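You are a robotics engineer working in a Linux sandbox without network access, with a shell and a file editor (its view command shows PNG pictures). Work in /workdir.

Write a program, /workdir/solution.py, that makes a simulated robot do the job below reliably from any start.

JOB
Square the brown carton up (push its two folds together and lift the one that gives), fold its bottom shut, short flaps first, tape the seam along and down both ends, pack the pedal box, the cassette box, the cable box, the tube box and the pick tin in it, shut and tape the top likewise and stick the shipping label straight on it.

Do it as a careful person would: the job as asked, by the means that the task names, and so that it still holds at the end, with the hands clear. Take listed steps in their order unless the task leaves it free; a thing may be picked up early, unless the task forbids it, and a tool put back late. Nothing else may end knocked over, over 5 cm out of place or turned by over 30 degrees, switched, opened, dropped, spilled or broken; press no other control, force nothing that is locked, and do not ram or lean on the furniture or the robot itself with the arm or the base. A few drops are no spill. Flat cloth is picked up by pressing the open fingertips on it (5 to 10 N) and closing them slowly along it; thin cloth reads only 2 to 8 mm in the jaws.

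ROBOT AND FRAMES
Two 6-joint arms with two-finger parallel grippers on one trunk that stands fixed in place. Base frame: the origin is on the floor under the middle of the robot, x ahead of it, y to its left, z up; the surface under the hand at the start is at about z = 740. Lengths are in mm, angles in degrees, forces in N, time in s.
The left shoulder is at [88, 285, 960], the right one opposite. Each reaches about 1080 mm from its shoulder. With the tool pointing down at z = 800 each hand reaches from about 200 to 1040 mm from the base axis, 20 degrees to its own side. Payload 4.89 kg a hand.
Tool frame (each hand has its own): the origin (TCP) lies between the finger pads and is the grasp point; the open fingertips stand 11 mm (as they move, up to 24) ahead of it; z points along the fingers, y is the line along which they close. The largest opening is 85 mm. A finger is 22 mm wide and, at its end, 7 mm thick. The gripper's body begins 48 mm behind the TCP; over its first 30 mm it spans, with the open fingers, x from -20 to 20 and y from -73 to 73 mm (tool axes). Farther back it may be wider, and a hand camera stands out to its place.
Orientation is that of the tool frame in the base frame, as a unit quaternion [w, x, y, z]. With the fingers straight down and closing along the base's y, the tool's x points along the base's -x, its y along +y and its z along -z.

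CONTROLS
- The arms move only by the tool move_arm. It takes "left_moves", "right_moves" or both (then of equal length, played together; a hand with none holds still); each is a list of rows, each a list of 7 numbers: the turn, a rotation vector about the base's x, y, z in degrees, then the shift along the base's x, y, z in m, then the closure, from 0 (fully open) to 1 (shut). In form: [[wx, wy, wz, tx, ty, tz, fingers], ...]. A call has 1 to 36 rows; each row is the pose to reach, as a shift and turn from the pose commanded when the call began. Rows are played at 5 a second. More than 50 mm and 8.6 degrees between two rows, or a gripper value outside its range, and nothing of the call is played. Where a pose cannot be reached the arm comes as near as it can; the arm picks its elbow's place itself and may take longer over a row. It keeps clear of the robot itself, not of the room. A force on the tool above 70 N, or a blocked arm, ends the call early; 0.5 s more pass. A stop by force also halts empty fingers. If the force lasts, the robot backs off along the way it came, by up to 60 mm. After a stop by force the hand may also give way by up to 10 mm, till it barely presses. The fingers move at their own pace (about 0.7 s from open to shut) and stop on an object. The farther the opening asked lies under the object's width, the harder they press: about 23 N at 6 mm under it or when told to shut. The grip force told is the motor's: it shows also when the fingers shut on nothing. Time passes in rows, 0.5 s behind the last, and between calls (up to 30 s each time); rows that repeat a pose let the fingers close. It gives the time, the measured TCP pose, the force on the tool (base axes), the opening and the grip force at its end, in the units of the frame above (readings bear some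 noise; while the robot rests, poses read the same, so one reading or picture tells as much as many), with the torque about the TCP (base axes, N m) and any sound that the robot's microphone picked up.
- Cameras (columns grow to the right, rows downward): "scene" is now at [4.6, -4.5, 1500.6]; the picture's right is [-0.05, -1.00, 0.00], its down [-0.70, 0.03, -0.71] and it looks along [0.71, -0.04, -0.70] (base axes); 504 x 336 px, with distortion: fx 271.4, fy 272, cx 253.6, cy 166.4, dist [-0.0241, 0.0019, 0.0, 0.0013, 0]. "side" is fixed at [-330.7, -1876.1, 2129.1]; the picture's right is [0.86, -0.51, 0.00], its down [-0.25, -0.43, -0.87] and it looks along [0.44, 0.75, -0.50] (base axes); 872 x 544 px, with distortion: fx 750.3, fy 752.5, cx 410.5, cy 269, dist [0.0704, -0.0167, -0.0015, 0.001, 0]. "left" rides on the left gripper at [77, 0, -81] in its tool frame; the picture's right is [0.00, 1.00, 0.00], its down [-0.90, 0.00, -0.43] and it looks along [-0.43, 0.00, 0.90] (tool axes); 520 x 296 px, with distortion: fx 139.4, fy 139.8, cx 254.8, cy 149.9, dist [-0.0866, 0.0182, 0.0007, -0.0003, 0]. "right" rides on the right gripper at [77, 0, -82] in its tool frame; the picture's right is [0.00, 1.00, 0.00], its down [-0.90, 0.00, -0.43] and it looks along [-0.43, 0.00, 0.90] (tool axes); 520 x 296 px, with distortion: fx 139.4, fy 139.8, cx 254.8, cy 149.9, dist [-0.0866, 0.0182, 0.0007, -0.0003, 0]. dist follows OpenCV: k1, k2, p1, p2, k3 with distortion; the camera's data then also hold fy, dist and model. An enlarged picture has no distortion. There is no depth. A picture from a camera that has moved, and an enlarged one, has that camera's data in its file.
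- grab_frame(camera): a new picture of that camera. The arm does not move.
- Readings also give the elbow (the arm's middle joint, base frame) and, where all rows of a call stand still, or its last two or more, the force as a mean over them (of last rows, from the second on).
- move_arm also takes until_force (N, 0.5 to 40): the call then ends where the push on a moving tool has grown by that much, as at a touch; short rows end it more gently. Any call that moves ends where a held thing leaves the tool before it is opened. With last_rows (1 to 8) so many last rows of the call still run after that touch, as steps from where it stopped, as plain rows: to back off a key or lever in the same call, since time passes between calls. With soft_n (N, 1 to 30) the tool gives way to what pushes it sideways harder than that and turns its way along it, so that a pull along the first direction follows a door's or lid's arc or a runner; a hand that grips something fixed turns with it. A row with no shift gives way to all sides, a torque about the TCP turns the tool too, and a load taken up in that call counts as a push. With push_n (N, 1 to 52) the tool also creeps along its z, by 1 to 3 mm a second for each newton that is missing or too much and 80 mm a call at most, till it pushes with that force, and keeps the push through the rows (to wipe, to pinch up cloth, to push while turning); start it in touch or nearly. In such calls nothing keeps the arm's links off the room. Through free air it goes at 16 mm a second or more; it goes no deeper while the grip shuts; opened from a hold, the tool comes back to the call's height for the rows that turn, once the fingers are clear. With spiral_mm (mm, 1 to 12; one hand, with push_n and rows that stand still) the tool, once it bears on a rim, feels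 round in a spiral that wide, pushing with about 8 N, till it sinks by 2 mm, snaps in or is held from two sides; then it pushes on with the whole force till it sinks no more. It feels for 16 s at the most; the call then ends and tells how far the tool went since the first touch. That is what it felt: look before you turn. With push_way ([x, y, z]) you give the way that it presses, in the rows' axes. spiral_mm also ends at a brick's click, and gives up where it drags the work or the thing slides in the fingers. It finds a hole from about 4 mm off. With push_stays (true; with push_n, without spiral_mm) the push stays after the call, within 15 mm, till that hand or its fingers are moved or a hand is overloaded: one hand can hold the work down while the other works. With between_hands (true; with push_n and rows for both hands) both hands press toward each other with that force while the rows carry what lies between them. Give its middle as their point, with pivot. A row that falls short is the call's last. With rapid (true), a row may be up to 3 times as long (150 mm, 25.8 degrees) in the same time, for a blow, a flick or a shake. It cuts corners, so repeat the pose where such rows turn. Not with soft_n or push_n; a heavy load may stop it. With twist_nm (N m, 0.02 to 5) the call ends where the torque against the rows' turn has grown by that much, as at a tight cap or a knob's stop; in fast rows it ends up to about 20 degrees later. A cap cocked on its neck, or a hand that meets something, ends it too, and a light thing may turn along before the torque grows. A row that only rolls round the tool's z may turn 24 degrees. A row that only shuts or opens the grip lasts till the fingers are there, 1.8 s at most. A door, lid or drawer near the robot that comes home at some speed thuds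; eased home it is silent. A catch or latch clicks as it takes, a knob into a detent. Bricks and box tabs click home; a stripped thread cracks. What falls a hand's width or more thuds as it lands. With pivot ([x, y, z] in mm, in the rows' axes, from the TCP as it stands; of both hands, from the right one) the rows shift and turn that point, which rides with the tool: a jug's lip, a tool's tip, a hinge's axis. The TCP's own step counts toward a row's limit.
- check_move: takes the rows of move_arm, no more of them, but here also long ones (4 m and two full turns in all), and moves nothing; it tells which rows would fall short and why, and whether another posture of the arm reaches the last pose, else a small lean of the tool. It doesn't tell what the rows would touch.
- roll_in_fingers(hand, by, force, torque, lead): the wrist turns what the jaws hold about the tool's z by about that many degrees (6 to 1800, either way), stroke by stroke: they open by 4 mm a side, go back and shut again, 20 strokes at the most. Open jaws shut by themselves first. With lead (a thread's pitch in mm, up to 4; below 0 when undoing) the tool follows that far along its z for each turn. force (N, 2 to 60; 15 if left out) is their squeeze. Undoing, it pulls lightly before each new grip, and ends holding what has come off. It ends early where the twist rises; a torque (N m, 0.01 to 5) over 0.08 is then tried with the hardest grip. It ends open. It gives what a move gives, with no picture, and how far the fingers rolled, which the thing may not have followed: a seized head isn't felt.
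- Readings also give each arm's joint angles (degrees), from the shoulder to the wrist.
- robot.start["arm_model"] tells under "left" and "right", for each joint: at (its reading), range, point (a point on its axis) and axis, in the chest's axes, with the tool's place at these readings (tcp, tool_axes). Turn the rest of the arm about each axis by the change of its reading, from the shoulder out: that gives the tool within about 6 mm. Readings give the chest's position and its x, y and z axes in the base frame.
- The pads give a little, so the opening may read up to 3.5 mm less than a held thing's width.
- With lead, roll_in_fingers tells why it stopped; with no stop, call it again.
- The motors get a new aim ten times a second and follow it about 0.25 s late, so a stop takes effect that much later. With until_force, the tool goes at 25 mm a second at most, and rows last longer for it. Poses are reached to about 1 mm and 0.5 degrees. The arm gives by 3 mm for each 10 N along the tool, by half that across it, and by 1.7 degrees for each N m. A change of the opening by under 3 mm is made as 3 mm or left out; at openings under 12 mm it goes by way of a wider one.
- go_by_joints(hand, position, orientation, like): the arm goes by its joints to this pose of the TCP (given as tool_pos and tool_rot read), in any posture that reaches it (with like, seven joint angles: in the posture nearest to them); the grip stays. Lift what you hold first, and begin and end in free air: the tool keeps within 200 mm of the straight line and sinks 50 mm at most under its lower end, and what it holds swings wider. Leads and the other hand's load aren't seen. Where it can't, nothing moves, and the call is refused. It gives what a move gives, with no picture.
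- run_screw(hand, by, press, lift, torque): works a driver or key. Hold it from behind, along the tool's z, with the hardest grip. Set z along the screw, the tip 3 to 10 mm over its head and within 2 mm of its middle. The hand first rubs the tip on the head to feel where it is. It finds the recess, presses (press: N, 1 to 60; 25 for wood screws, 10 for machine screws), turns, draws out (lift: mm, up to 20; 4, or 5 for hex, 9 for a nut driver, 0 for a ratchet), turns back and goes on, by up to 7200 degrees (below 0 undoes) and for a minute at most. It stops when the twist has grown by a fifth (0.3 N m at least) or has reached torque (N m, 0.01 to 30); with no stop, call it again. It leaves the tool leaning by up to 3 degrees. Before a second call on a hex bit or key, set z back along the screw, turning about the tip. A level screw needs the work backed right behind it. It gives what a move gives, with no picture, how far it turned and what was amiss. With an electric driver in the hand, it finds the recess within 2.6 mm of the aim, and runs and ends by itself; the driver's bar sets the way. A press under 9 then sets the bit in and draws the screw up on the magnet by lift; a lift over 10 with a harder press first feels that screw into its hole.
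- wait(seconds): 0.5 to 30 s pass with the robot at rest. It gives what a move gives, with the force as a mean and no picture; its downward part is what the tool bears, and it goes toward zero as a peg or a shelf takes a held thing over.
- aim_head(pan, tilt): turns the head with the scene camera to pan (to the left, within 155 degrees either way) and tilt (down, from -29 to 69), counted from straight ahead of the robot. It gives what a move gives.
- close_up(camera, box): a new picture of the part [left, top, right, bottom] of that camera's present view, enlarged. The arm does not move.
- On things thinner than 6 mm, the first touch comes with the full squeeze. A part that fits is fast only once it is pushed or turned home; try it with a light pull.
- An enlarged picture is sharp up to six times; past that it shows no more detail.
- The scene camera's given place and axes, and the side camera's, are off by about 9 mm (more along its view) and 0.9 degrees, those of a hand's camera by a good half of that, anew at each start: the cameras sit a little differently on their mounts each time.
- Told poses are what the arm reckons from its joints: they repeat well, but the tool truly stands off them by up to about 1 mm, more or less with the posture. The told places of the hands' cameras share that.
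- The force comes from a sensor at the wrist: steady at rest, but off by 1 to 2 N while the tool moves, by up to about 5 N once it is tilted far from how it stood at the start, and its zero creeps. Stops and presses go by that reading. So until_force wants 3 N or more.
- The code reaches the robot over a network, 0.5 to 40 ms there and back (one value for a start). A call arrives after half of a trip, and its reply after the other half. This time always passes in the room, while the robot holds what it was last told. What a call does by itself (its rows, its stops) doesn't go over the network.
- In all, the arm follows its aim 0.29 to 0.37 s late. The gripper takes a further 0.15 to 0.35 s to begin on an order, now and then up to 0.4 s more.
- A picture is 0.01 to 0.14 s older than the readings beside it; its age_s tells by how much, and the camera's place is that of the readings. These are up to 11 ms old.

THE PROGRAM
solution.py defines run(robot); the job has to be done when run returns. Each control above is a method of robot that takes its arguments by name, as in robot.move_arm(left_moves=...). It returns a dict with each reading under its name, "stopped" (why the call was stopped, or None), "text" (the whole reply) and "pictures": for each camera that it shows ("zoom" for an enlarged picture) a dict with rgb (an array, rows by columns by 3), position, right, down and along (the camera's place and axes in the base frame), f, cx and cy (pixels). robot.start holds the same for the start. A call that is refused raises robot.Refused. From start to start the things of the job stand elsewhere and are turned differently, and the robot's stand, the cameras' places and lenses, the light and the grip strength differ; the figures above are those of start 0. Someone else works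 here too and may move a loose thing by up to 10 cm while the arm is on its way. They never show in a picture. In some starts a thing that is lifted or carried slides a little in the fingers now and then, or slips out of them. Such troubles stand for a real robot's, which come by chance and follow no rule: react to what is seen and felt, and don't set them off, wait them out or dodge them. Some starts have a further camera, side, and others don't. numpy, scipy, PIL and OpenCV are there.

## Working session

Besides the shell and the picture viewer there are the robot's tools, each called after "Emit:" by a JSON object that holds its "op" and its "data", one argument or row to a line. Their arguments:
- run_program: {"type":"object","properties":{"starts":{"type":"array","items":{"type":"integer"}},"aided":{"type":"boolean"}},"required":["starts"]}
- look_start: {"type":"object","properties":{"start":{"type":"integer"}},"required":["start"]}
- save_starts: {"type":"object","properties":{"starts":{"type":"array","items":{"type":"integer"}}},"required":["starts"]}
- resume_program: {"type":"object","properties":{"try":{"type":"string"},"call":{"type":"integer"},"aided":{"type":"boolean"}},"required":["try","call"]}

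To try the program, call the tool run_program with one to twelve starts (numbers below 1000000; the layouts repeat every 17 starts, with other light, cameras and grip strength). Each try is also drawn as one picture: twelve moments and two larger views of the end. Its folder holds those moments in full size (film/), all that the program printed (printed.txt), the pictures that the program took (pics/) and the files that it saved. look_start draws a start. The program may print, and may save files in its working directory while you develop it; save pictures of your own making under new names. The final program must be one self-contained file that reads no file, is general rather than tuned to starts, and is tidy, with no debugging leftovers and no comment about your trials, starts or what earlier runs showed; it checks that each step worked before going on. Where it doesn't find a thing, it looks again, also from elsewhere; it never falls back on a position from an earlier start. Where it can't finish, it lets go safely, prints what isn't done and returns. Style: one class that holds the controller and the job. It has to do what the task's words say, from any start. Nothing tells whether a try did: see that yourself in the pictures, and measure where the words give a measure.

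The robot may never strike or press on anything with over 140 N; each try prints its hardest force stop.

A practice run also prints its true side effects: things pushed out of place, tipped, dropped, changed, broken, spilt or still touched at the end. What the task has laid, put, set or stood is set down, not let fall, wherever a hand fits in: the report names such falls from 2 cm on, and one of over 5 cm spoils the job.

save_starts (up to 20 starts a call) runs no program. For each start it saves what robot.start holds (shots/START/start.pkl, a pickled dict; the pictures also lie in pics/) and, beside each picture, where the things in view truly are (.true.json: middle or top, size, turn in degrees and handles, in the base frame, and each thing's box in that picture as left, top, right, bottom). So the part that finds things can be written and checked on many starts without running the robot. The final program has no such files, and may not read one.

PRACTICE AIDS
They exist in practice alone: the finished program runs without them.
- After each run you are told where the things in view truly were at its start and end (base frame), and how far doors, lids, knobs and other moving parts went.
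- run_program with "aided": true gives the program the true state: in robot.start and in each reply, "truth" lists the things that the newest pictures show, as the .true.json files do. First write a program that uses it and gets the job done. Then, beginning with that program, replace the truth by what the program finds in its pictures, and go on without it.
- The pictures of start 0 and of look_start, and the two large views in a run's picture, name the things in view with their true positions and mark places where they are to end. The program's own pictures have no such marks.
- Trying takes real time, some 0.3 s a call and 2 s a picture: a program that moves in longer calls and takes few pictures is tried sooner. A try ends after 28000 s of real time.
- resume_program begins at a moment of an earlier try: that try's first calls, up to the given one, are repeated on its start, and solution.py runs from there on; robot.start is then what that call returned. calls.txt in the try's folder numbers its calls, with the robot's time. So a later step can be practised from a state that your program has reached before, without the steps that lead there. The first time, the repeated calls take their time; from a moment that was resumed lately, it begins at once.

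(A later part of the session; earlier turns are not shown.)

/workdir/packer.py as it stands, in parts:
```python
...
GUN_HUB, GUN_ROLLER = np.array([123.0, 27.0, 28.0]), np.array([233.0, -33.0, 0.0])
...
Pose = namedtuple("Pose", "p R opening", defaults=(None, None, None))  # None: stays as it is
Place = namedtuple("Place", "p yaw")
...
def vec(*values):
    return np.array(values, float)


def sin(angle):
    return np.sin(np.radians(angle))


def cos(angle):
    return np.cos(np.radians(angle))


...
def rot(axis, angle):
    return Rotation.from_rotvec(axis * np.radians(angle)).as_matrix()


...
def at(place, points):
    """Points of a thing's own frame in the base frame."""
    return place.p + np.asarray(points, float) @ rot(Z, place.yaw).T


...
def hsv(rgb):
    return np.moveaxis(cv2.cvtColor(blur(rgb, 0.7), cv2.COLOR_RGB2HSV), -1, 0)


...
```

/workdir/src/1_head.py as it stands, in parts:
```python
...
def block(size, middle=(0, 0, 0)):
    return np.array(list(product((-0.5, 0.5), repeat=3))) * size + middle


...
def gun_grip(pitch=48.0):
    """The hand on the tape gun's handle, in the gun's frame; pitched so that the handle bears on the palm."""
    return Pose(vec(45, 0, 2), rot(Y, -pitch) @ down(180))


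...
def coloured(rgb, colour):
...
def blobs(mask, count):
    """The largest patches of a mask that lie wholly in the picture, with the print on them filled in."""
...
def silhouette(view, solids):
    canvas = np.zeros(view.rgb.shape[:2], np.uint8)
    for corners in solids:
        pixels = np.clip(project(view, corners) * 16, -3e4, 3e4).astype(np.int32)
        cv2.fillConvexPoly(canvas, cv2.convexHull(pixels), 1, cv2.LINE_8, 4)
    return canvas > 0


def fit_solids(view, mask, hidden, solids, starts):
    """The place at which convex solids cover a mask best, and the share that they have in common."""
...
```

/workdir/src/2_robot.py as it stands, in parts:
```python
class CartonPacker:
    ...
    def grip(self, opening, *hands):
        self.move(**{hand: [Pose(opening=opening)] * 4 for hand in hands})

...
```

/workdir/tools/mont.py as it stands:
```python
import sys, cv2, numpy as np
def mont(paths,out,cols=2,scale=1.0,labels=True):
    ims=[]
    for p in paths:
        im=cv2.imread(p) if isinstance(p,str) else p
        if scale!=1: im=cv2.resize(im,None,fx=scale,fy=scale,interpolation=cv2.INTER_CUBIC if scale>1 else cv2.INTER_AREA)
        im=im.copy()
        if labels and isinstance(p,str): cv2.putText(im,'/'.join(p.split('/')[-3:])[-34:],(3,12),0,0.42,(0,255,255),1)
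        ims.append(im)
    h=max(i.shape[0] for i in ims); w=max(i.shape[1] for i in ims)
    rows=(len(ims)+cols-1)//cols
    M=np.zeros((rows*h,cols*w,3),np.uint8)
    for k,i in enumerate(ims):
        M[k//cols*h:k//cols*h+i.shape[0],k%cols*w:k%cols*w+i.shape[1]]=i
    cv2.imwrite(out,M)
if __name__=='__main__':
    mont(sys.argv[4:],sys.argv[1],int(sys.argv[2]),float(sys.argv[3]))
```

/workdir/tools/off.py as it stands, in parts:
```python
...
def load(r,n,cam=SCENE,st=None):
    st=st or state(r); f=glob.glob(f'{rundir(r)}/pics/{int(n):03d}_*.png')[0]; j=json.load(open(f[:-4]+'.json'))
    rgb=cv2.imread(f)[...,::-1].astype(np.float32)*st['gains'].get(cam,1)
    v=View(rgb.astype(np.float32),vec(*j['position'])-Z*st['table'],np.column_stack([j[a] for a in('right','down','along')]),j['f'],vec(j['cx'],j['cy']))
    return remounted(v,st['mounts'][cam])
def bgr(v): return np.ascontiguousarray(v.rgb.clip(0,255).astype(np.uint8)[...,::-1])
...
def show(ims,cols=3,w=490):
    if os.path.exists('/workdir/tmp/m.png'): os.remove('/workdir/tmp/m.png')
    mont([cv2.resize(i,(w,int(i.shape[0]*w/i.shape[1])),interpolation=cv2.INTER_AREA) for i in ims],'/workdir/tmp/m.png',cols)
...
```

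```bash
cd /workdir && cat dev.py tools/build.sh tools/off.py tools/dry.py
```

```text
import time, pickle, traceback
import packer
from packer import *
np.set_printoptions(precision=1, suppress=True, linewidth=220)
def fmt(v):
    if isinstance(v,(float,np.floating)): return f'{v:.2f}' if abs(v)<2 else f'{v:.1f}'
    if isinstance(v,Place): return f'({v.p[0]:.0f},{v.p[1]:.0f},{v.yaw:.1f})'
    if isinstance(v,(tuple,list)): return '('+' '.join(fmt(x) for x in v)+')'
    return str(v)
class Dev(CartonPacker):
    verbose=False
    def __init__(s, robot):
        s.T={}; s.n=0; s.t0=time.time(); s.collect(robot.start); s.fmax=0; super().__init__(robot)
    def collect(s,r):
        for t in r.get('truth') or []: s.T[t['name'].replace('brown carton ','')]=dict(t,stamp=s.n)
    def call(s,control,**a):
        s.n+=1; r=super().call(control,**a); s.collect(r)
        if r.get('stopped') and 'by as much as was asked' not in r['stopped']: print(f'[{s.n}] STOP',r['stopped'][:150])
        if control=='move_arm' and 'short' in r['text']: print(f'[{s.n}] SHORT',[l[:200] for l in r['text'].split('\n') if 'short' in l])
        h=[l for l in r['text'].split('\n') if 'heard' in l and 'rip' not in l]
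        if h: (s.note if 'snap' in h[0] else s.log)(h[0][:80])
        if r.get('stopped') and 'left the tool' in r['stopped'] and s.loads:
            s.log('SLIP',s.loads,[s.pose(k).p for k in s.loads],'since',r['t']-s.gripped)
        if not s.loads and 't' in r: s.gripped=r['t']
        if s.trace and control=='move_arm': s.snap()
        return r
    trace=None
    def snap(s):
        cam,p,span=s.trace; n=s.n; s.T0=dict(s.T); v=s.look(cam,p,span); cv2.imwrite(f'tr_{n:03d}.png',v.rgb[...,::-1].clip(0,255)); s.n=n
        new={k:t for k,t in s.T.items() if t['stamp']>n}
        t=new.get('inside'); fl=' '.join(f"{k.replace(' flap','').replace('bottom','b').replace('top','t')}={t['now']:.0f}" for k,t in sorted(new.items()) if 'flap' in k and abs(t['now'])>3)
        s.log('F',s.force(LEFT),s.force(RIGHT),t and (vec(*t['top'][:2]),t['yaw']),fl)
        for t in new.values(): t['stamp']=n
    def note(s,*a):
        line=' '.join([f"[{s.n}] t={s.state['t']:.0f}",*map(fmt,a)])
        print(line,file=open('notes.txt','a'))
        if s.verbose: print(line)
    def log(s,*a): print(f"[{s.n}] t={s.state['t']:.0f}",*map(fmt,a))
    def true(s,k,key='centre'): return vec(*s.T[k][key])-Z*s.table
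    def true_flat(s):
        t=s.T['inside']; return Place(vec(*t['top'][:2],0)+rot(Z,t['yaw']+90)@vec(45,-75,0),t['yaw']+90)
    def true_gun(s):
        t=s.T['red tape gun']; return Place(vec(*t['handles'][0])-Z*s.table,t['yaw'])
    def glance(s,name,*a,**k):
        sight=s.sights[name]; fits=[]
        def spy(view,p):
            f=sight.spot(view,p); fits.append(f); return f
        s.sights[name]=sight._replace(spot=spy)
        try: r=super().glance(name,*a,**k)
        finally: s.sights[name]=sight
        if r is None or (name in s.watch): s.log('see' if r else 'MISS',name,*([fits[-1].place,fits[-1].fit] if fits[-1] else []))
        return r
    watch=()
    def play(s,first=0,last=99):
        for k,(name,step) in enumerate(s.steps()):
            if first<=k<=last:
                try: step()
                except Exception:
                    s.log('FAILED',k,traceback.format_exc()[-500:]); return False
                s.note('DONE',k,name,f'real {time.time()-s.t0:.0f}',*([s.wall()] if s.T else []))
                pickle.dump({a:getattr(s,a,None) for a in KEEP},open(f'state{k}.pkl','wb'))
        s.log('ALL DONE'); return True
    def push_folds(s,flat,*a):
        if s.T: s.note('flat err',err(flat,s.true_flat()))
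        return super().push_folds(flat,*a)
    def wall(s):
        k=max(('left wall','right wall','back wall'),key=lambda k:s.T.get(k,{'stamp':-1})['stamp']); t=s.T.get(k)
        return t and ('wall',t['now'] if k!='back wall' else 180-t['now'])
    def restore(s,run,k):
        for a,v in pickle.load(open(f'/workdir/runs/{run}/state{k}.pkl','rb')).items(): setattr(s,a,v)
KEEP='table aim lenses gains mounts places height hold work_spot gun_home'.split()
def err(a,b,period=360): return f"({(a.p-b.p)[0]:.1f},{(a.p-b.p)[1]:.1f},{wrap(a.yaw-b.yaw,period):.1f})"
#!/bin/bash
cd /workdir && cat src/*.py > packer.py && python3 -c "import packer"
import sys,json,pickle,glob,os; sys.path[:0]=['/workdir','/workdir/tools']
from packer import *
import packer
from mont import mont
np.set_printoptions(precision=1,suppress=True,linewidth=200)
def rundir(r): return glob.glob(f'/workdir/runs/{r}*')[0]
def state(r,k=0): return pickle.load(open(f'{rundir(r)}/state{k}.pkl','rb'))
def load(r,n,cam=SCENE,st=None):
    st=st or state(r); f=glob.glob(f'{rundir(r)}/pics/{int(n):03d}_*.png')[0]; j=json.load(open(f[:-4]+'.json'))
    rgb=cv2.imread(f)[...,::-1].astype(np.float32)*st['gains'].get(cam,1)
    v=View(rgb.astype(np.float32),vec(*j['position'])-Z*st['table'],np.column_stack([j[a] for a in('right','down','along')]),j['f'],vec(j['cx'],j['cy']))
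    return remounted(v,st['mounts'][cam])
def bgr(v): return np.ascontiguousarray(v.rgb.clip(0,255).astype(np.uint8)[...,::-1])
def dots(im,v,pts,c=(0,255,0)):
    for p in project(v,np.reshape(pts,(-1,3))): cv2.circle(im,(int(p[0]*8),int(p[1]*8)),6,c,-1,cv2.LINE_AA,3)
    return im
def show(ims,cols=3,w=490):
    if os.path.exists('/workdir/tmp/m.png'): os.remove('/workdir/tmp/m.png')
    mont([cv2.resize(i,(w,int(i.shape[0]*w/i.shape[1])),interpolation=cv2.INTER_AREA) for i in ims],'/workdir/tmp/m.png',cols)
def picmap(r):
    """call number -> picture number"""
    d=rundir(r); fs=[int(os.path.basename(f)[:3]) for f in sorted(glob.glob(d+'/pics/*.png'))]; fs=[f for f in fs if f]
    cs=[int(l.split()[0]) for l in open(d+'/calls.txt') if 'close_up' in l or 'grab_frame' in l]
    return dict(zip(cs[::-1],fs[::-1]))
def pic(r,call,cam=SCENE,st=None): return load(r,picmap(r)[call],cam,st)
def logged(r,word): return [int(l[1:l.index(']')]) for l in open(rundir(r)+('/notes.txt' if os.path.exists(rundir(r)+'/notes.txt') else '/printed.txt')) if l.startswith('[') and word in l]
import sys,io,contextlib,traceback; sys.path[:0]=['/workdir','/workdir/tools']
import kin, packer
from packer import *
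from layouts import truth
np.set_printoptions(precision=0,suppress=True,linewidth=200)
class Fk(kin.Fake):
    stage=''
    def __init__(s): s.bad={}; super().__init__()
    def reply(s):
        r=super().reply(); r['text']='heard: snap'; return r
    def flag(s,k,v):
        k=(s.stage,k); s.bad[k]=min(s.bad.get(k,999),round(v))
    def trace(s,h,rows):
        p0,R0=s.pose[h]; q=s.q[h].copy(); out=[]; last=(p0,R0); A=kin.ARM[h]
        for r in rows:
            p=p0+vec(*r[3:6])*1000; R=turned(r[:3])@R0; q,e,m=A.follow([(p,R)],q)[0]; q[2]=max(q[2],3); out.append((q.copy(),e,m))
        return out,(p,R)
    def check_move(s,right_moves):
        o,_=s.trace(RIGHT,right_moves); return dict(text='fall short' if any(e>1 or m.min()<0 for q,e,m in o) else 'ok')
    def move_arm(s,**a):
        tr={}; fn=[f.name for f in traceback.extract_stack() if f.filename.endswith('packer.py') and f.name not in('move','go','call','<lambda>','grip','approach')]; s.stage='/'.join(fn[-2:])
        for h in SIDE:
            rows=a.get(h+'_moves')
            if not rows: continue
            tr[h],s.pose[h]=s.trace(h,rows); n=len(rows); s.q[h]=tr[h][-1][0]; s.g[h]=max(rows[-1][6],0)
            for q,e,m in tr[h]:
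                if e>1: s.flag(h[0]+' reach',-e)
                if m.min()<2.5: s.flag(f'{h[0]} j{m.argmin()+1}',m.min())
                if abs(q[4])<12 or abs(q[4])>168: s.flag(h[0]+' sing',min(abs(q[4]),180-abs(q[4])))
                low=kin.ARM[h].fk(q)[2][3:,2].min()
                if low<822: s.flag(h[0]+' low',low)
        for i in range(0,n,2):
            C=[kin.caps(h,tr[h][i][0] if h in tr else s.q[h]) for h in SIDE]
            big=min(kin.gap(C[0][:3],C[1])[0],kin.gap(C[0],C[1][:3])[0])
            if big<50: s.flag('armgap',big)
            g=kin.gap(*C)[0]
            if g<5: s.flag('gap',g)
        s.t+=n/5+.5; return s.reply()
    def aim_head(s,**a): return s.reply()
class Dry(CartonPacker):
    def __init__(s,i,work=None):
        super().__init__(Fk()); T=s.T=truth(i); s.work=work; s.i=i
        for it in ITEMS: t=T.get(it.name) or T['pedal box']; s.places[it.name]=Place(vec(*t['centre'])-Z*740,t['yaw'])
        t=T['brown carton inside']; s.places[FLAT]=Place(vec(*t['top'][:2],0)+rot(Z,t['yaw']+90)@vec(45,-75,0),wrap(t['yaw']+90))
        t=T.get('red tape gun',dict(handles=[[705,-400,769]],yaw=0)); s.places[GUN]=Place(vec(*t['handles'][0])-Z*740,t['yaw'])
        t=T.get('shipping label',dict(centre=[800,-500,815],yaw=-90)); s.places[LABEL]=Place(vec(*t['centre'])-Z*740,wrap(t['yaw']+90,180))
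    def find(s,n): return s.places[n]
    def glance(s,n,*a): return s.places[n]
    def bear(s,*a): return 0
    def experiment(s,*a): pass
    def survey(s): s.park(LEFT,RIGHT); s.gun_home=s.places[GUN]
    def is_square(s,f): return True
    def squeeze(s): return 9 if s.hold.gap<114 else 0
    def look(s,*a): return View(np.zeros((30,30,3),np.float32),vec(0,0,700),np.eye(3),100,vec(0,0))
    def pose(s,h):
        p=super().pose(h); return p._replace(opening=p.opening+8 if h==LEFT else 20)
    def map_table(s):
        gun,label=s.places[GUN],s.places[LABEL]; discs=[(at(gun,(x,0,0)),14) for x in range(-55,80,15)]+[(at(gun,GUN_HUB),55),(at(gun,GUN_ROLLER),20),(label.p,85)]
        v=View(np.zeros((1000,1000,3)),vec(730,0,10000),np.diag([1.,-1,-1]),10000,vec(500,500)); t=s.T.get('white order tray') or dict(centre=np.mean([s.places[i.name].p for i in ITEMS],0),yaw=s.places['pedal box'].yaw,size=[240,300,12])
        tall=silhouette(v,[at(s.places[it.name],block(it.size)) for it in ITEMS]); tray=silhouette(v,[at(Place(vec(*t['centre'][:2],0),t['yaw']),block(t['size']))])
        return room_around(v,tall|tray,discs),room_around(v,tall,discs),[548,536,602,550,430,428,492,476,592,592,546,578,586,606,546,602,586][s.i]
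    def plan_spots(s):
        g,w,cr=super().plan_spots(); room,tall,_=s.map_table(); rim=outline(126,184,10); f=s.places[FLAT]; route=sliding_route(f,g,cr); ends=np.array([Y,-Y])
        walls=np.vstack([at(Place(vec(*w,0),y),ends*114) for y in (0,25,50)])
        print(s.i,'flat',f.p[:2],round(f.yaw),'->',g.p[:2],g.yaw,'route',len(route),round(min(room(at(p,rim)).min() for p in route)),'folds',room(at(g,ends*184)),tall(at(g,ends*184)),'work',w,room(vec(*w,0)),round(tall(walls).min()),end=' ')
        return g,(w if s.work is None else s.work),cr
    def slide_flat_carton(s,goal,room):
        orig=s.move
        def mv(*a,**k):
            r=orig(*a,**k)
            if k.get('step')==15: s.places[FLAT]=sliding_route(s.places[FLAT],goal,room)[:8][-1]
            return r
        s.move=mv; super().slide_flat_carton(goal,room); del s.move
    def take_gun(s):
        g=super().take_gun(); s.branch=round(s.places[GUN].yaw-s.gun_home.yaw); return g
def dry(i,work=None):
    o=io.StringIO()
    with contextlib.redirect_stdout(o):
        d=Dry(i,work)
        try:
            for name,step in d.steps(): step()
        except Exception: print(traceback.format_exc()[-400:])
        print('br',getattr(d,'branch',0),'t',round(d.robot.t),'\n    ','; '.join(f'{k[0]} {k[1]} {v}' for k,v in d.robot.bad.items()))
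    return o.getvalue()
if __name__=='__main__':
    from multiprocessing import Pool
    for o in Pool(2).starmap(dry,eval(sys.argv[1])): print(o,end='')
```

```bash
cd /workdir && cat > tmp/h.py <<'E'
import sys; sys.path.insert(0,'tools')
from off import *
H=pickle.load(open('runs/064_start42/held.pkl','rb'))
ims=[]
for h in H:
    print(h[0], h[1].rgb.shape, h[1].f, (h[2].p, h[2].opening) if len(h)>2 else '')
    ims.append(bgr(h[1]))
show(ims,3,490)
E
python3 tmp/h.py; cat solution.py
```

```text
(0, 0, 48, 'table') (295, 520, 3) 127.8 (array([ 740.7, -356. ,   32. ]), 22.0)
(0, 0, 48, 'lifted') (295, 520, 3) 127.8 (array([ 740.4, -356.1,  211.1]), 22.0)
(0, 0, 48, 'upright') (295, 520, 3) 127.8 (array([ 881.6, -143.9,  344.2]), 22.0)
(-15, 0, 48, 'table') (295, 520, 3) 127.8 (array([ 725.8, -352.2,   30.5]), 22.4)
(-15, 0, 48, 'lifted') (295, 520, 3) 127.8 (array([ 725.9, -351.8,  210.7]), 22.4)
(-15, 0, 48, 'upright') (295, 520, 3) 127.8 (array([ 881. , -143.6,  343. ]), 22.4)
(0, 6, 40, 'table') (295, 520, 3) 127.8 (array([ 739.9, -357.1,   37.1]), 22.0)
(0, 6, 40, 'lifted') (295, 520, 3) 127.8 (array([ 739.7, -356.9,  217.3]), 22.0)
(0, 6, 40, 'upright') (295, 520, 3) 127.8 (array([ 880.5, -143.5,  343.6]), 22.0)
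import sys; sys.path.insert(0,'/workdir')
from dev import *
def run(robot):
    s=Dev(robot); s.restore('061_start42',2); s.sights[GUN]=s.sights[GUN]
    s.turn_gun(within_wrist_range); out=[]
    def shot(tag):
        v=s.look(RIGHT,s.aim[RIGHT].p,3000); h=s.pose(RIGHT); s.look(SCENE,h.p,700); g=s.T['red tape gun']
        out.append((tag,v,h,g)); print(tag,s.n,g['stamp'],g['centre'],g.get('handles'),g.get('tilt'),h.opening)
    for dx,dz,pitch in ((0,0,48),(-15,0,48),(0,6,40)):
        place=s.find(GUN); g=shifted(gun_grip(pitch),vec(dx,0,dz)); grip=placed(place,g)
        s.go(RIGHT,Pose(grip.p+Z*220,down(90),45),shifted(grip,Z*110),shifted(grip,Z*45)); s.go(RIGHT,grip,step=15); s.grip(8,RIGHT)
        shot((dx,dz,pitch,'table'))
        s.go(RIGHT,s.off(RIGHT,Z*70),step=15); s.go(RIGHT,s.off(RIGHT,Z*110)); shot((dx,dz,pitch,'lifted'))
        s.go(RIGHT,*(with_roller_at(gun_grip(),y,s.height+z,l) for y,z,l in ((-165,40,-5),(-165,-20,-5))),frame=s.places[CARTON],step=30,turn=6); shot((dx,dz,pitch,'upright'))
        s.go(RIGHT,s.off(RIGHT,Z*130),Pose(grip.p+Z*300),shifted(grip,Z*200),shifted(grip,Z*35)); s.go(RIGHT,shifted(grip,-Z*10),step=5,until_force=4); s.let_go(RIGHT,50)
        s.go(RIGHT,shifted(grip,Z*110),Pose(grip.p+Z*220,down(90)))
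    c=s.places[CARTON]; wall=at(c,(0,-114,s.height-25))
    for off,R in (((110,-230),down()),((60,-200),rot(X,25)@down()),((90,-200),down(60))):
        try: s.go(RIGHT,Pose(vec(*(wall[:2]+off),260),R,OPEN),Pose()); out.append(('wall',s.look(RIGHT,wall,300),0,0))
        except RuntimeError as e: print(e)
    pickle.dump(out,open('held.pkl','wb'))Traceback (most recent call last):
  File "/workdir/tmp/h.py", line 6, in <module>
    print(h[0], h[1].rgb.shape, h[1].f, (h[2].p, h[2].opening) if len(h)>2 else '')
                                         ^^^^^^
AttributeError: 'int' object has no attribute 'p'
```

View /workdir/tmp/m.png

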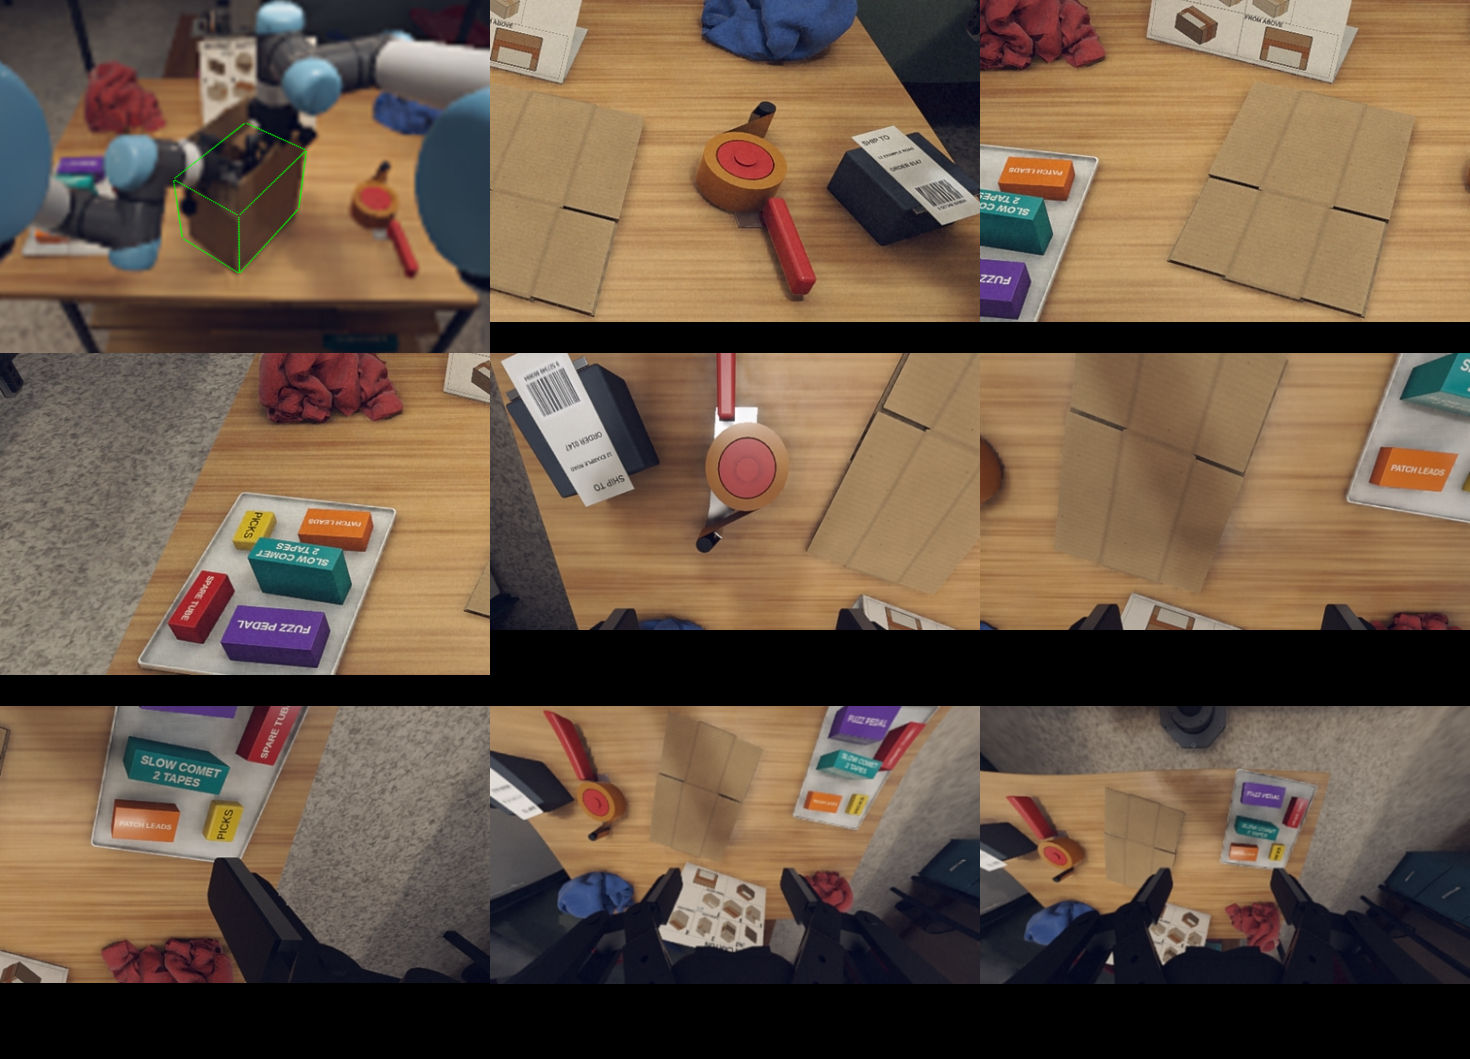

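```bash
cd /workdir && cat > tmp/h.py <<'E'
import sys; sys.path.insert(0,'tools')
from off import *
H=pickle.load(open('runs/064_start42/held.pkl','rb'))
ims=[bgr(h[1]) for h in H]
show(ims,3,490)
for h in H[:9]: print(h[0],h[3].get('centre'),h[3].get('handles'),h[3].get('stamp'),h[3].get('tilt'))
E
python3 tmp/h.py
```

```text
(0, 0, 48, 'table') [791.0, -353.0, 769.0] [[696.0, -342.0, 769.0]] 15 0
(0, 0, 48, 'lifted') [790.0, -353.0, 947.0] [[696.0, -342.0, 948.0]] 20 0
(0, 0, 48, 'upright') [893.0, -149.0, 1035.0] [[886.0, -144.0, 1129.0]] 24 90
(-15, 0, 48, 'table') [791.0, -353.0, 769.0] [[696.0, -343.0, 769.0]] 35 0
(-15, 0, 48, 'lifted') [791.0, -353.0, 949.0] [[696.0, -343.0, 949.0]] 40 0
(-15, 0, 48, 'upright') [891.0, -149.0, 1018.0] [[883.0, -144.0, 1113.0]] 44 90
(0, 6, 40, 'table') [792.0, -354.0, 769.0] [[697.0, -344.0, 769.0]] 55 0
(0, 6, 40, 'lifted') [791.0, -354.0, 948.0] [[697.0, -344.0, 950.0]] 60 2
(0, 6, 40, 'upright') [892.0, -150.0, 1032.0] [[891.0, -136.0, 1126.0]] 64 84
```

View /workdir/tmp/m.png

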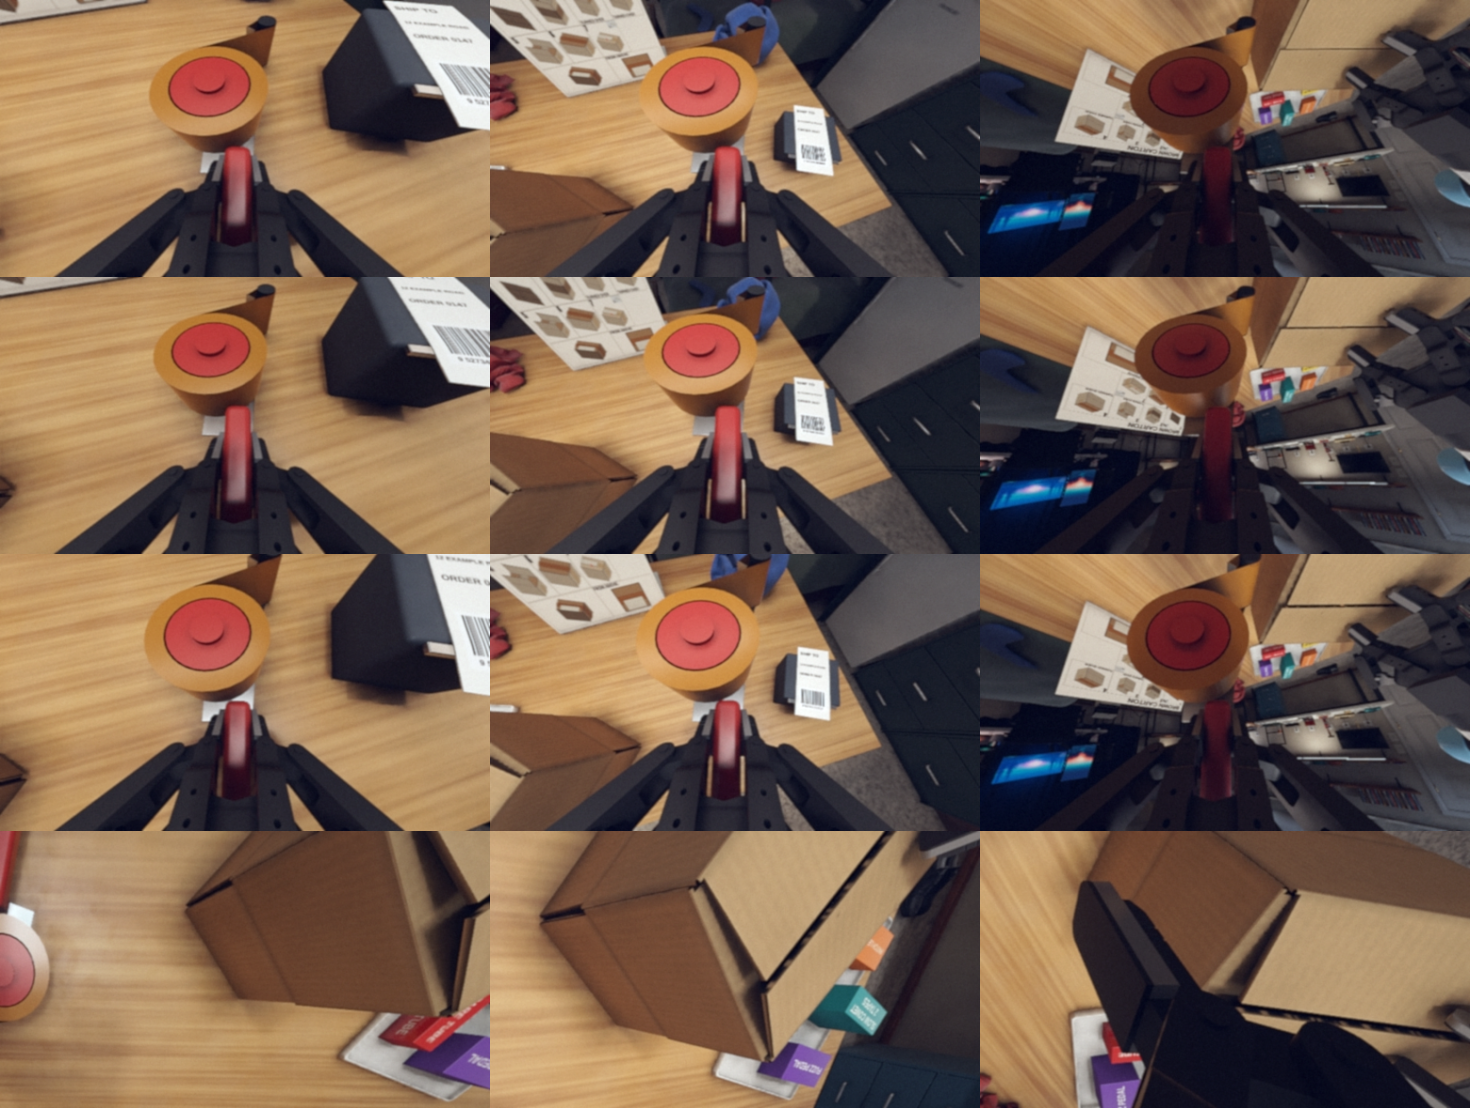

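```bash
cd /workdir && cat runs/06[0-4]*/printed.txt | grep -E "STOP|SHORT" | sed -E 's/^\[[0-9]+\] //; s/[0-9]+/N/g' | sort | uniq -c | sort -rn | cut -c1-330 | head -20; echo; for r in runs/060* runs/061*; do echo $r $(grep -h -E "held|far wall|top |side hold|near wall|cut" $r/printed.txt $r/notes.txt 2>/dev/null | head -8 | sed -E 's/t=[0-9]+//; s/\[[0-9]+\]//' | tr -s ' ' | tr '\n' ';' | cut -c1-420); done
```

```text
      6 STOP stopped in row N (left hand): the held thing left the tool; the commanded pose is now the measured one
      4 SHORT ['right hand out of reach, approached as far as the arm can: row N (row N: joint N at its end (N is at the shoulder); short by N.N mm and N.N degrees)']
      1 STOP stopped in row N (right hand): the held thing left the tool; the commanded pose is now the measured one
      1 SHORT ['right hand out of reach, approached as far as the arm can: row N (row N: the arm would meet the other arm; short by N.N mm and N.N degrees)']

runs/060_start34 held [ 0.2 -1.9 -8. ]; held 5.6 [ 1.4 -0.6 -13.9]; far wall [0.2 6.6 0.2] 6.2; top [ 0.1 0.5 -6.5] [47.7 0. 2. ]; side hold 2.1 [ 0.6 0.9 -16.1]; near wall [-0.7 -6. -0.6] -0.52; cut 44 [-0.4 -4.9 0.3]; held [ 0.8 -0.6 -6.9];
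runs/060_start35 held [ 0.5 -2.5 -6.4]; held 6.0 [ 1.3 0.1 -12.9]; far wall [-0.4 6.3 0.4] 1.24; top [-0.8 1. -7.2] [48.1 0. 2. ]; side hold 2.3 [ 1.5 1.2 -16. ]; near wall [-0.4 -6.6 -0.3] -5.3; cut 41 [-0.6 -4.5 1.3]; held [ 0. -1.8 -8.1];
runs/060_start36 held [-0.5 -0.2 -6.8]; held 5.8 [ 1.3 0.3 -13.9]; far wall [0.4 7.3 0. ] 6.0; top [-0.5 0.9 -6.9] [48. 0. 2.]; side hold 2.4 [ 2.1 0.1 -16.8]; near wall [-1.2 -7.1 -0.3] -2.2; cut 44 [-0.4 -3.4 1.7]; held [-0.4 -0.5 -6.9];
runs/060_start37 held [ 1.2 -2.2 -7.8]; held 5.4 [ 2.2 -0.6 -14.6]; far wall [-0.2 5.9 0.6] 0.17; top [-0.7 0.3 -6.5] [48.1 0. 2. ]; side hold 2.3 [ 0.6 0.1 -15.1]; near wall [ 0.8 -6.3 0.5] -11.1; cut 41 [ 0.2 -5.5 1. ]; STOP stopped in row 2 (left hand): the held thing left the tool; the commanded pose is now the measured one;
runs/061_start38
runs/061_start39 STOP stopped in row 5 (right hand): the held thing left the tool; the commanded pose is now the measured one; held [ 0.5 -1. -8.2]; held 5.4 [ 1.1 -1. -13.6]; far wall [ 0.5 5.6 -0.2] -2.00; top [ 0.4 0.7 -7.8] [48.1 0. 2. ]; side hold 1.80 [ 1.7 -0.9 -16.1]; near wall [-0.5 -6.3 0. ] -4.0; cut 44 [-0.9 -4.3 0.1];
runs/061_start40 FAILED 3 h_roller_at(grip, y, top + z, lean) for y, z, lean in way), frame=place, **options); held [ 2.1 1.1 -1.4]; held 6.0 [ 2.1 1.5 -2.8]; far wall [-0.2 4.3 1.4] 10.0; top [-0.7 0.4 -6.7] [52.9 0. 2. ]; side hold 0.00 [ -4.4 2.8 -15.4];
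runs/061_start41
runs/061_start42 STOP stopped in row 2 (left hand): the held thing left the tool; the commanded pose is now the measured one; STOP stopped in row 2 (left hand): the held thing left the tool; the commanded pose is now the measured one; held [ 0.7 -1.4 -7.3]; held 5.2 [ 2.5 -1.4 -13.3]; far wall [0. 5.9 0. ] 0.74; top [-0.2 0.4 -7.5] [46. 0. 2.]; side hold 2.2 [ 2.3 -0.6 -15.5]; near wall [ 0.2 -2.2 0.8] -11.3;
runs/061_start43
runs/061_start44 held [ 0.2 -1.1 -8. ]; held 5.2 [ 0.1 -0.7 -14.3]; far wall [-0.1 5.6 -0.2] 2.7; top [ 0.1 0.2 -6.7] [46. 0. 2.]; side hold 1.75 [ 0.2 1.1 -15.4]; near wall [-0.5 -7.6 0.1] -2.9; cut 44 [-0.7 -6. -0.3]; held [ 1.3 -1.3 -8.4];
```

```bash
cd /workdir && cat > tmp/h.py <<'E'
import sys; sys.path.insert(0,'tools')
from off import *
H=pickle.load(open('runs/064_start42/held.pkl','rb'))
def solids(r,hz,hx,hy): return [vec(hx,hy,hz) + [(r * cos(angle), r * sin(angle), 0) for angle in range(0, 360, 20)], block((133, 19, 28), (8, -1, 0))]
def held(view,hand,grip,S,dbg=None):
    level=rot(X,90)
    axes=hand.R@grip.R.T
    origin=hand.p+axes@(GUN_HUB-grip.p); axes=axes@level
    v=view._replace(origin=(view.origin-origin)@axes,axes=axes.T@view.axes)
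    S=[(s-GUN_HUB)@level for s in S]
    shape=silhouette(v,S)
    _,sat,val=hsv(v.rgb); hidden=(val<60)|(sat<.26)
    mask=np.any([p for p in blobs(coloured(v.rgb,'red'),6) if np.any(p&shape)],0)
    slid,fit=fit_solids(v,mask,hidden,S,[Place(vec(0,0,0),0)])
    turn=rot(Y,slid.yaw)
    g=Pose(GUN_HUB+turn@(grip.p-GUN_HUB-level@slid.p),turn@grip.R)
    if dbg is not None:
        im=bgr(v); s=silhouette(v,[at(slid,x) for x in S]); im[mask&~s]=(0,255,255); im[s&~mask&~hidden]=(0,255,0); dbg.append(im[:,130:390])
    return g,fit
ims=[]
for S in (solids(35,28,123,27),):
  for tag,v,h,t in H[:9]:
    g,fit=held(v,h,gun_grip(),S,ims); pitch=np.degrees(np.arcsin(g.R[0,2]))
    G=h.R@g.R.T; roller=h.p+G@(GUN_ROLLER-g.p)
    c=vec(*t['centre'])-Z*740; hd=vec(*t['handles'][0])-Z*740
    print(tag,g.p,round(pitch,1),round(fit,2),'origin err',h.p-G@g.p-hd,'centre err',h.p+G@(vec(94,12,0)-g.p)-c)
show(ims,5,290)
E
python3 tmp/h.py
```

```text
(0, 0, 48, 'table') [44.5  0.   0.6] 49.0 0.83 origin err [ 2.1 -1.2  3.3] centre err [ 0.6 -5.8  1.3]
(0, 0, 48, 'lifted') [42.5  0.   3.3] 48.5 0.83 origin err [ 3.7 -1.8  0.5] centre err [ 3.1 -6.5 -0. ]
(0, 0, 48, 'upright') [42.5  0.   6.2] 45.0 0.86 origin err [ 3.4  4.4 -2.8] centre err [-3.1  3.3 -3.3]
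(-15, 0, 48, 'table') [27.2  0.   1.5] 48.0 0.82 origin err [ 3.7 -1.5  0.2] centre err [ 2.2 -6.6 -0.5]
(-15, 0, 48, 'lifted') [30.4  0.  -1.8] 49.8 0.83 origin err [ 0.9 -0.2  4.7] centre err [-0.7 -5.4  1.3]
(-15, 0, 48, 'upright') [26.7  0.   6.2] 45.5 0.84 origin err [ 4.2  4.6 -3.6] centre err [-2.7  4.5 -3.2]
(0, 6, 40, 'table') [42.5  0.   4.1] 41.0 0.93 origin err [ 2.  -1.3  5.2] centre err [ 0.6 -5.9  2.5]
(0, 6, 40, 'lifted') [39.9  0.   9.6] 40.0 0.85 origin err [ 4.2 -1.8 -1.7] centre err [ 3.9 -6.4 -1.2]
(0, 6, 40, 'upright') [38.9  0.  13.1] 37.5 0.91 origin err [ 3.7  5.8 -6.3] centre err [-3.3  4.9 -5.7]
```

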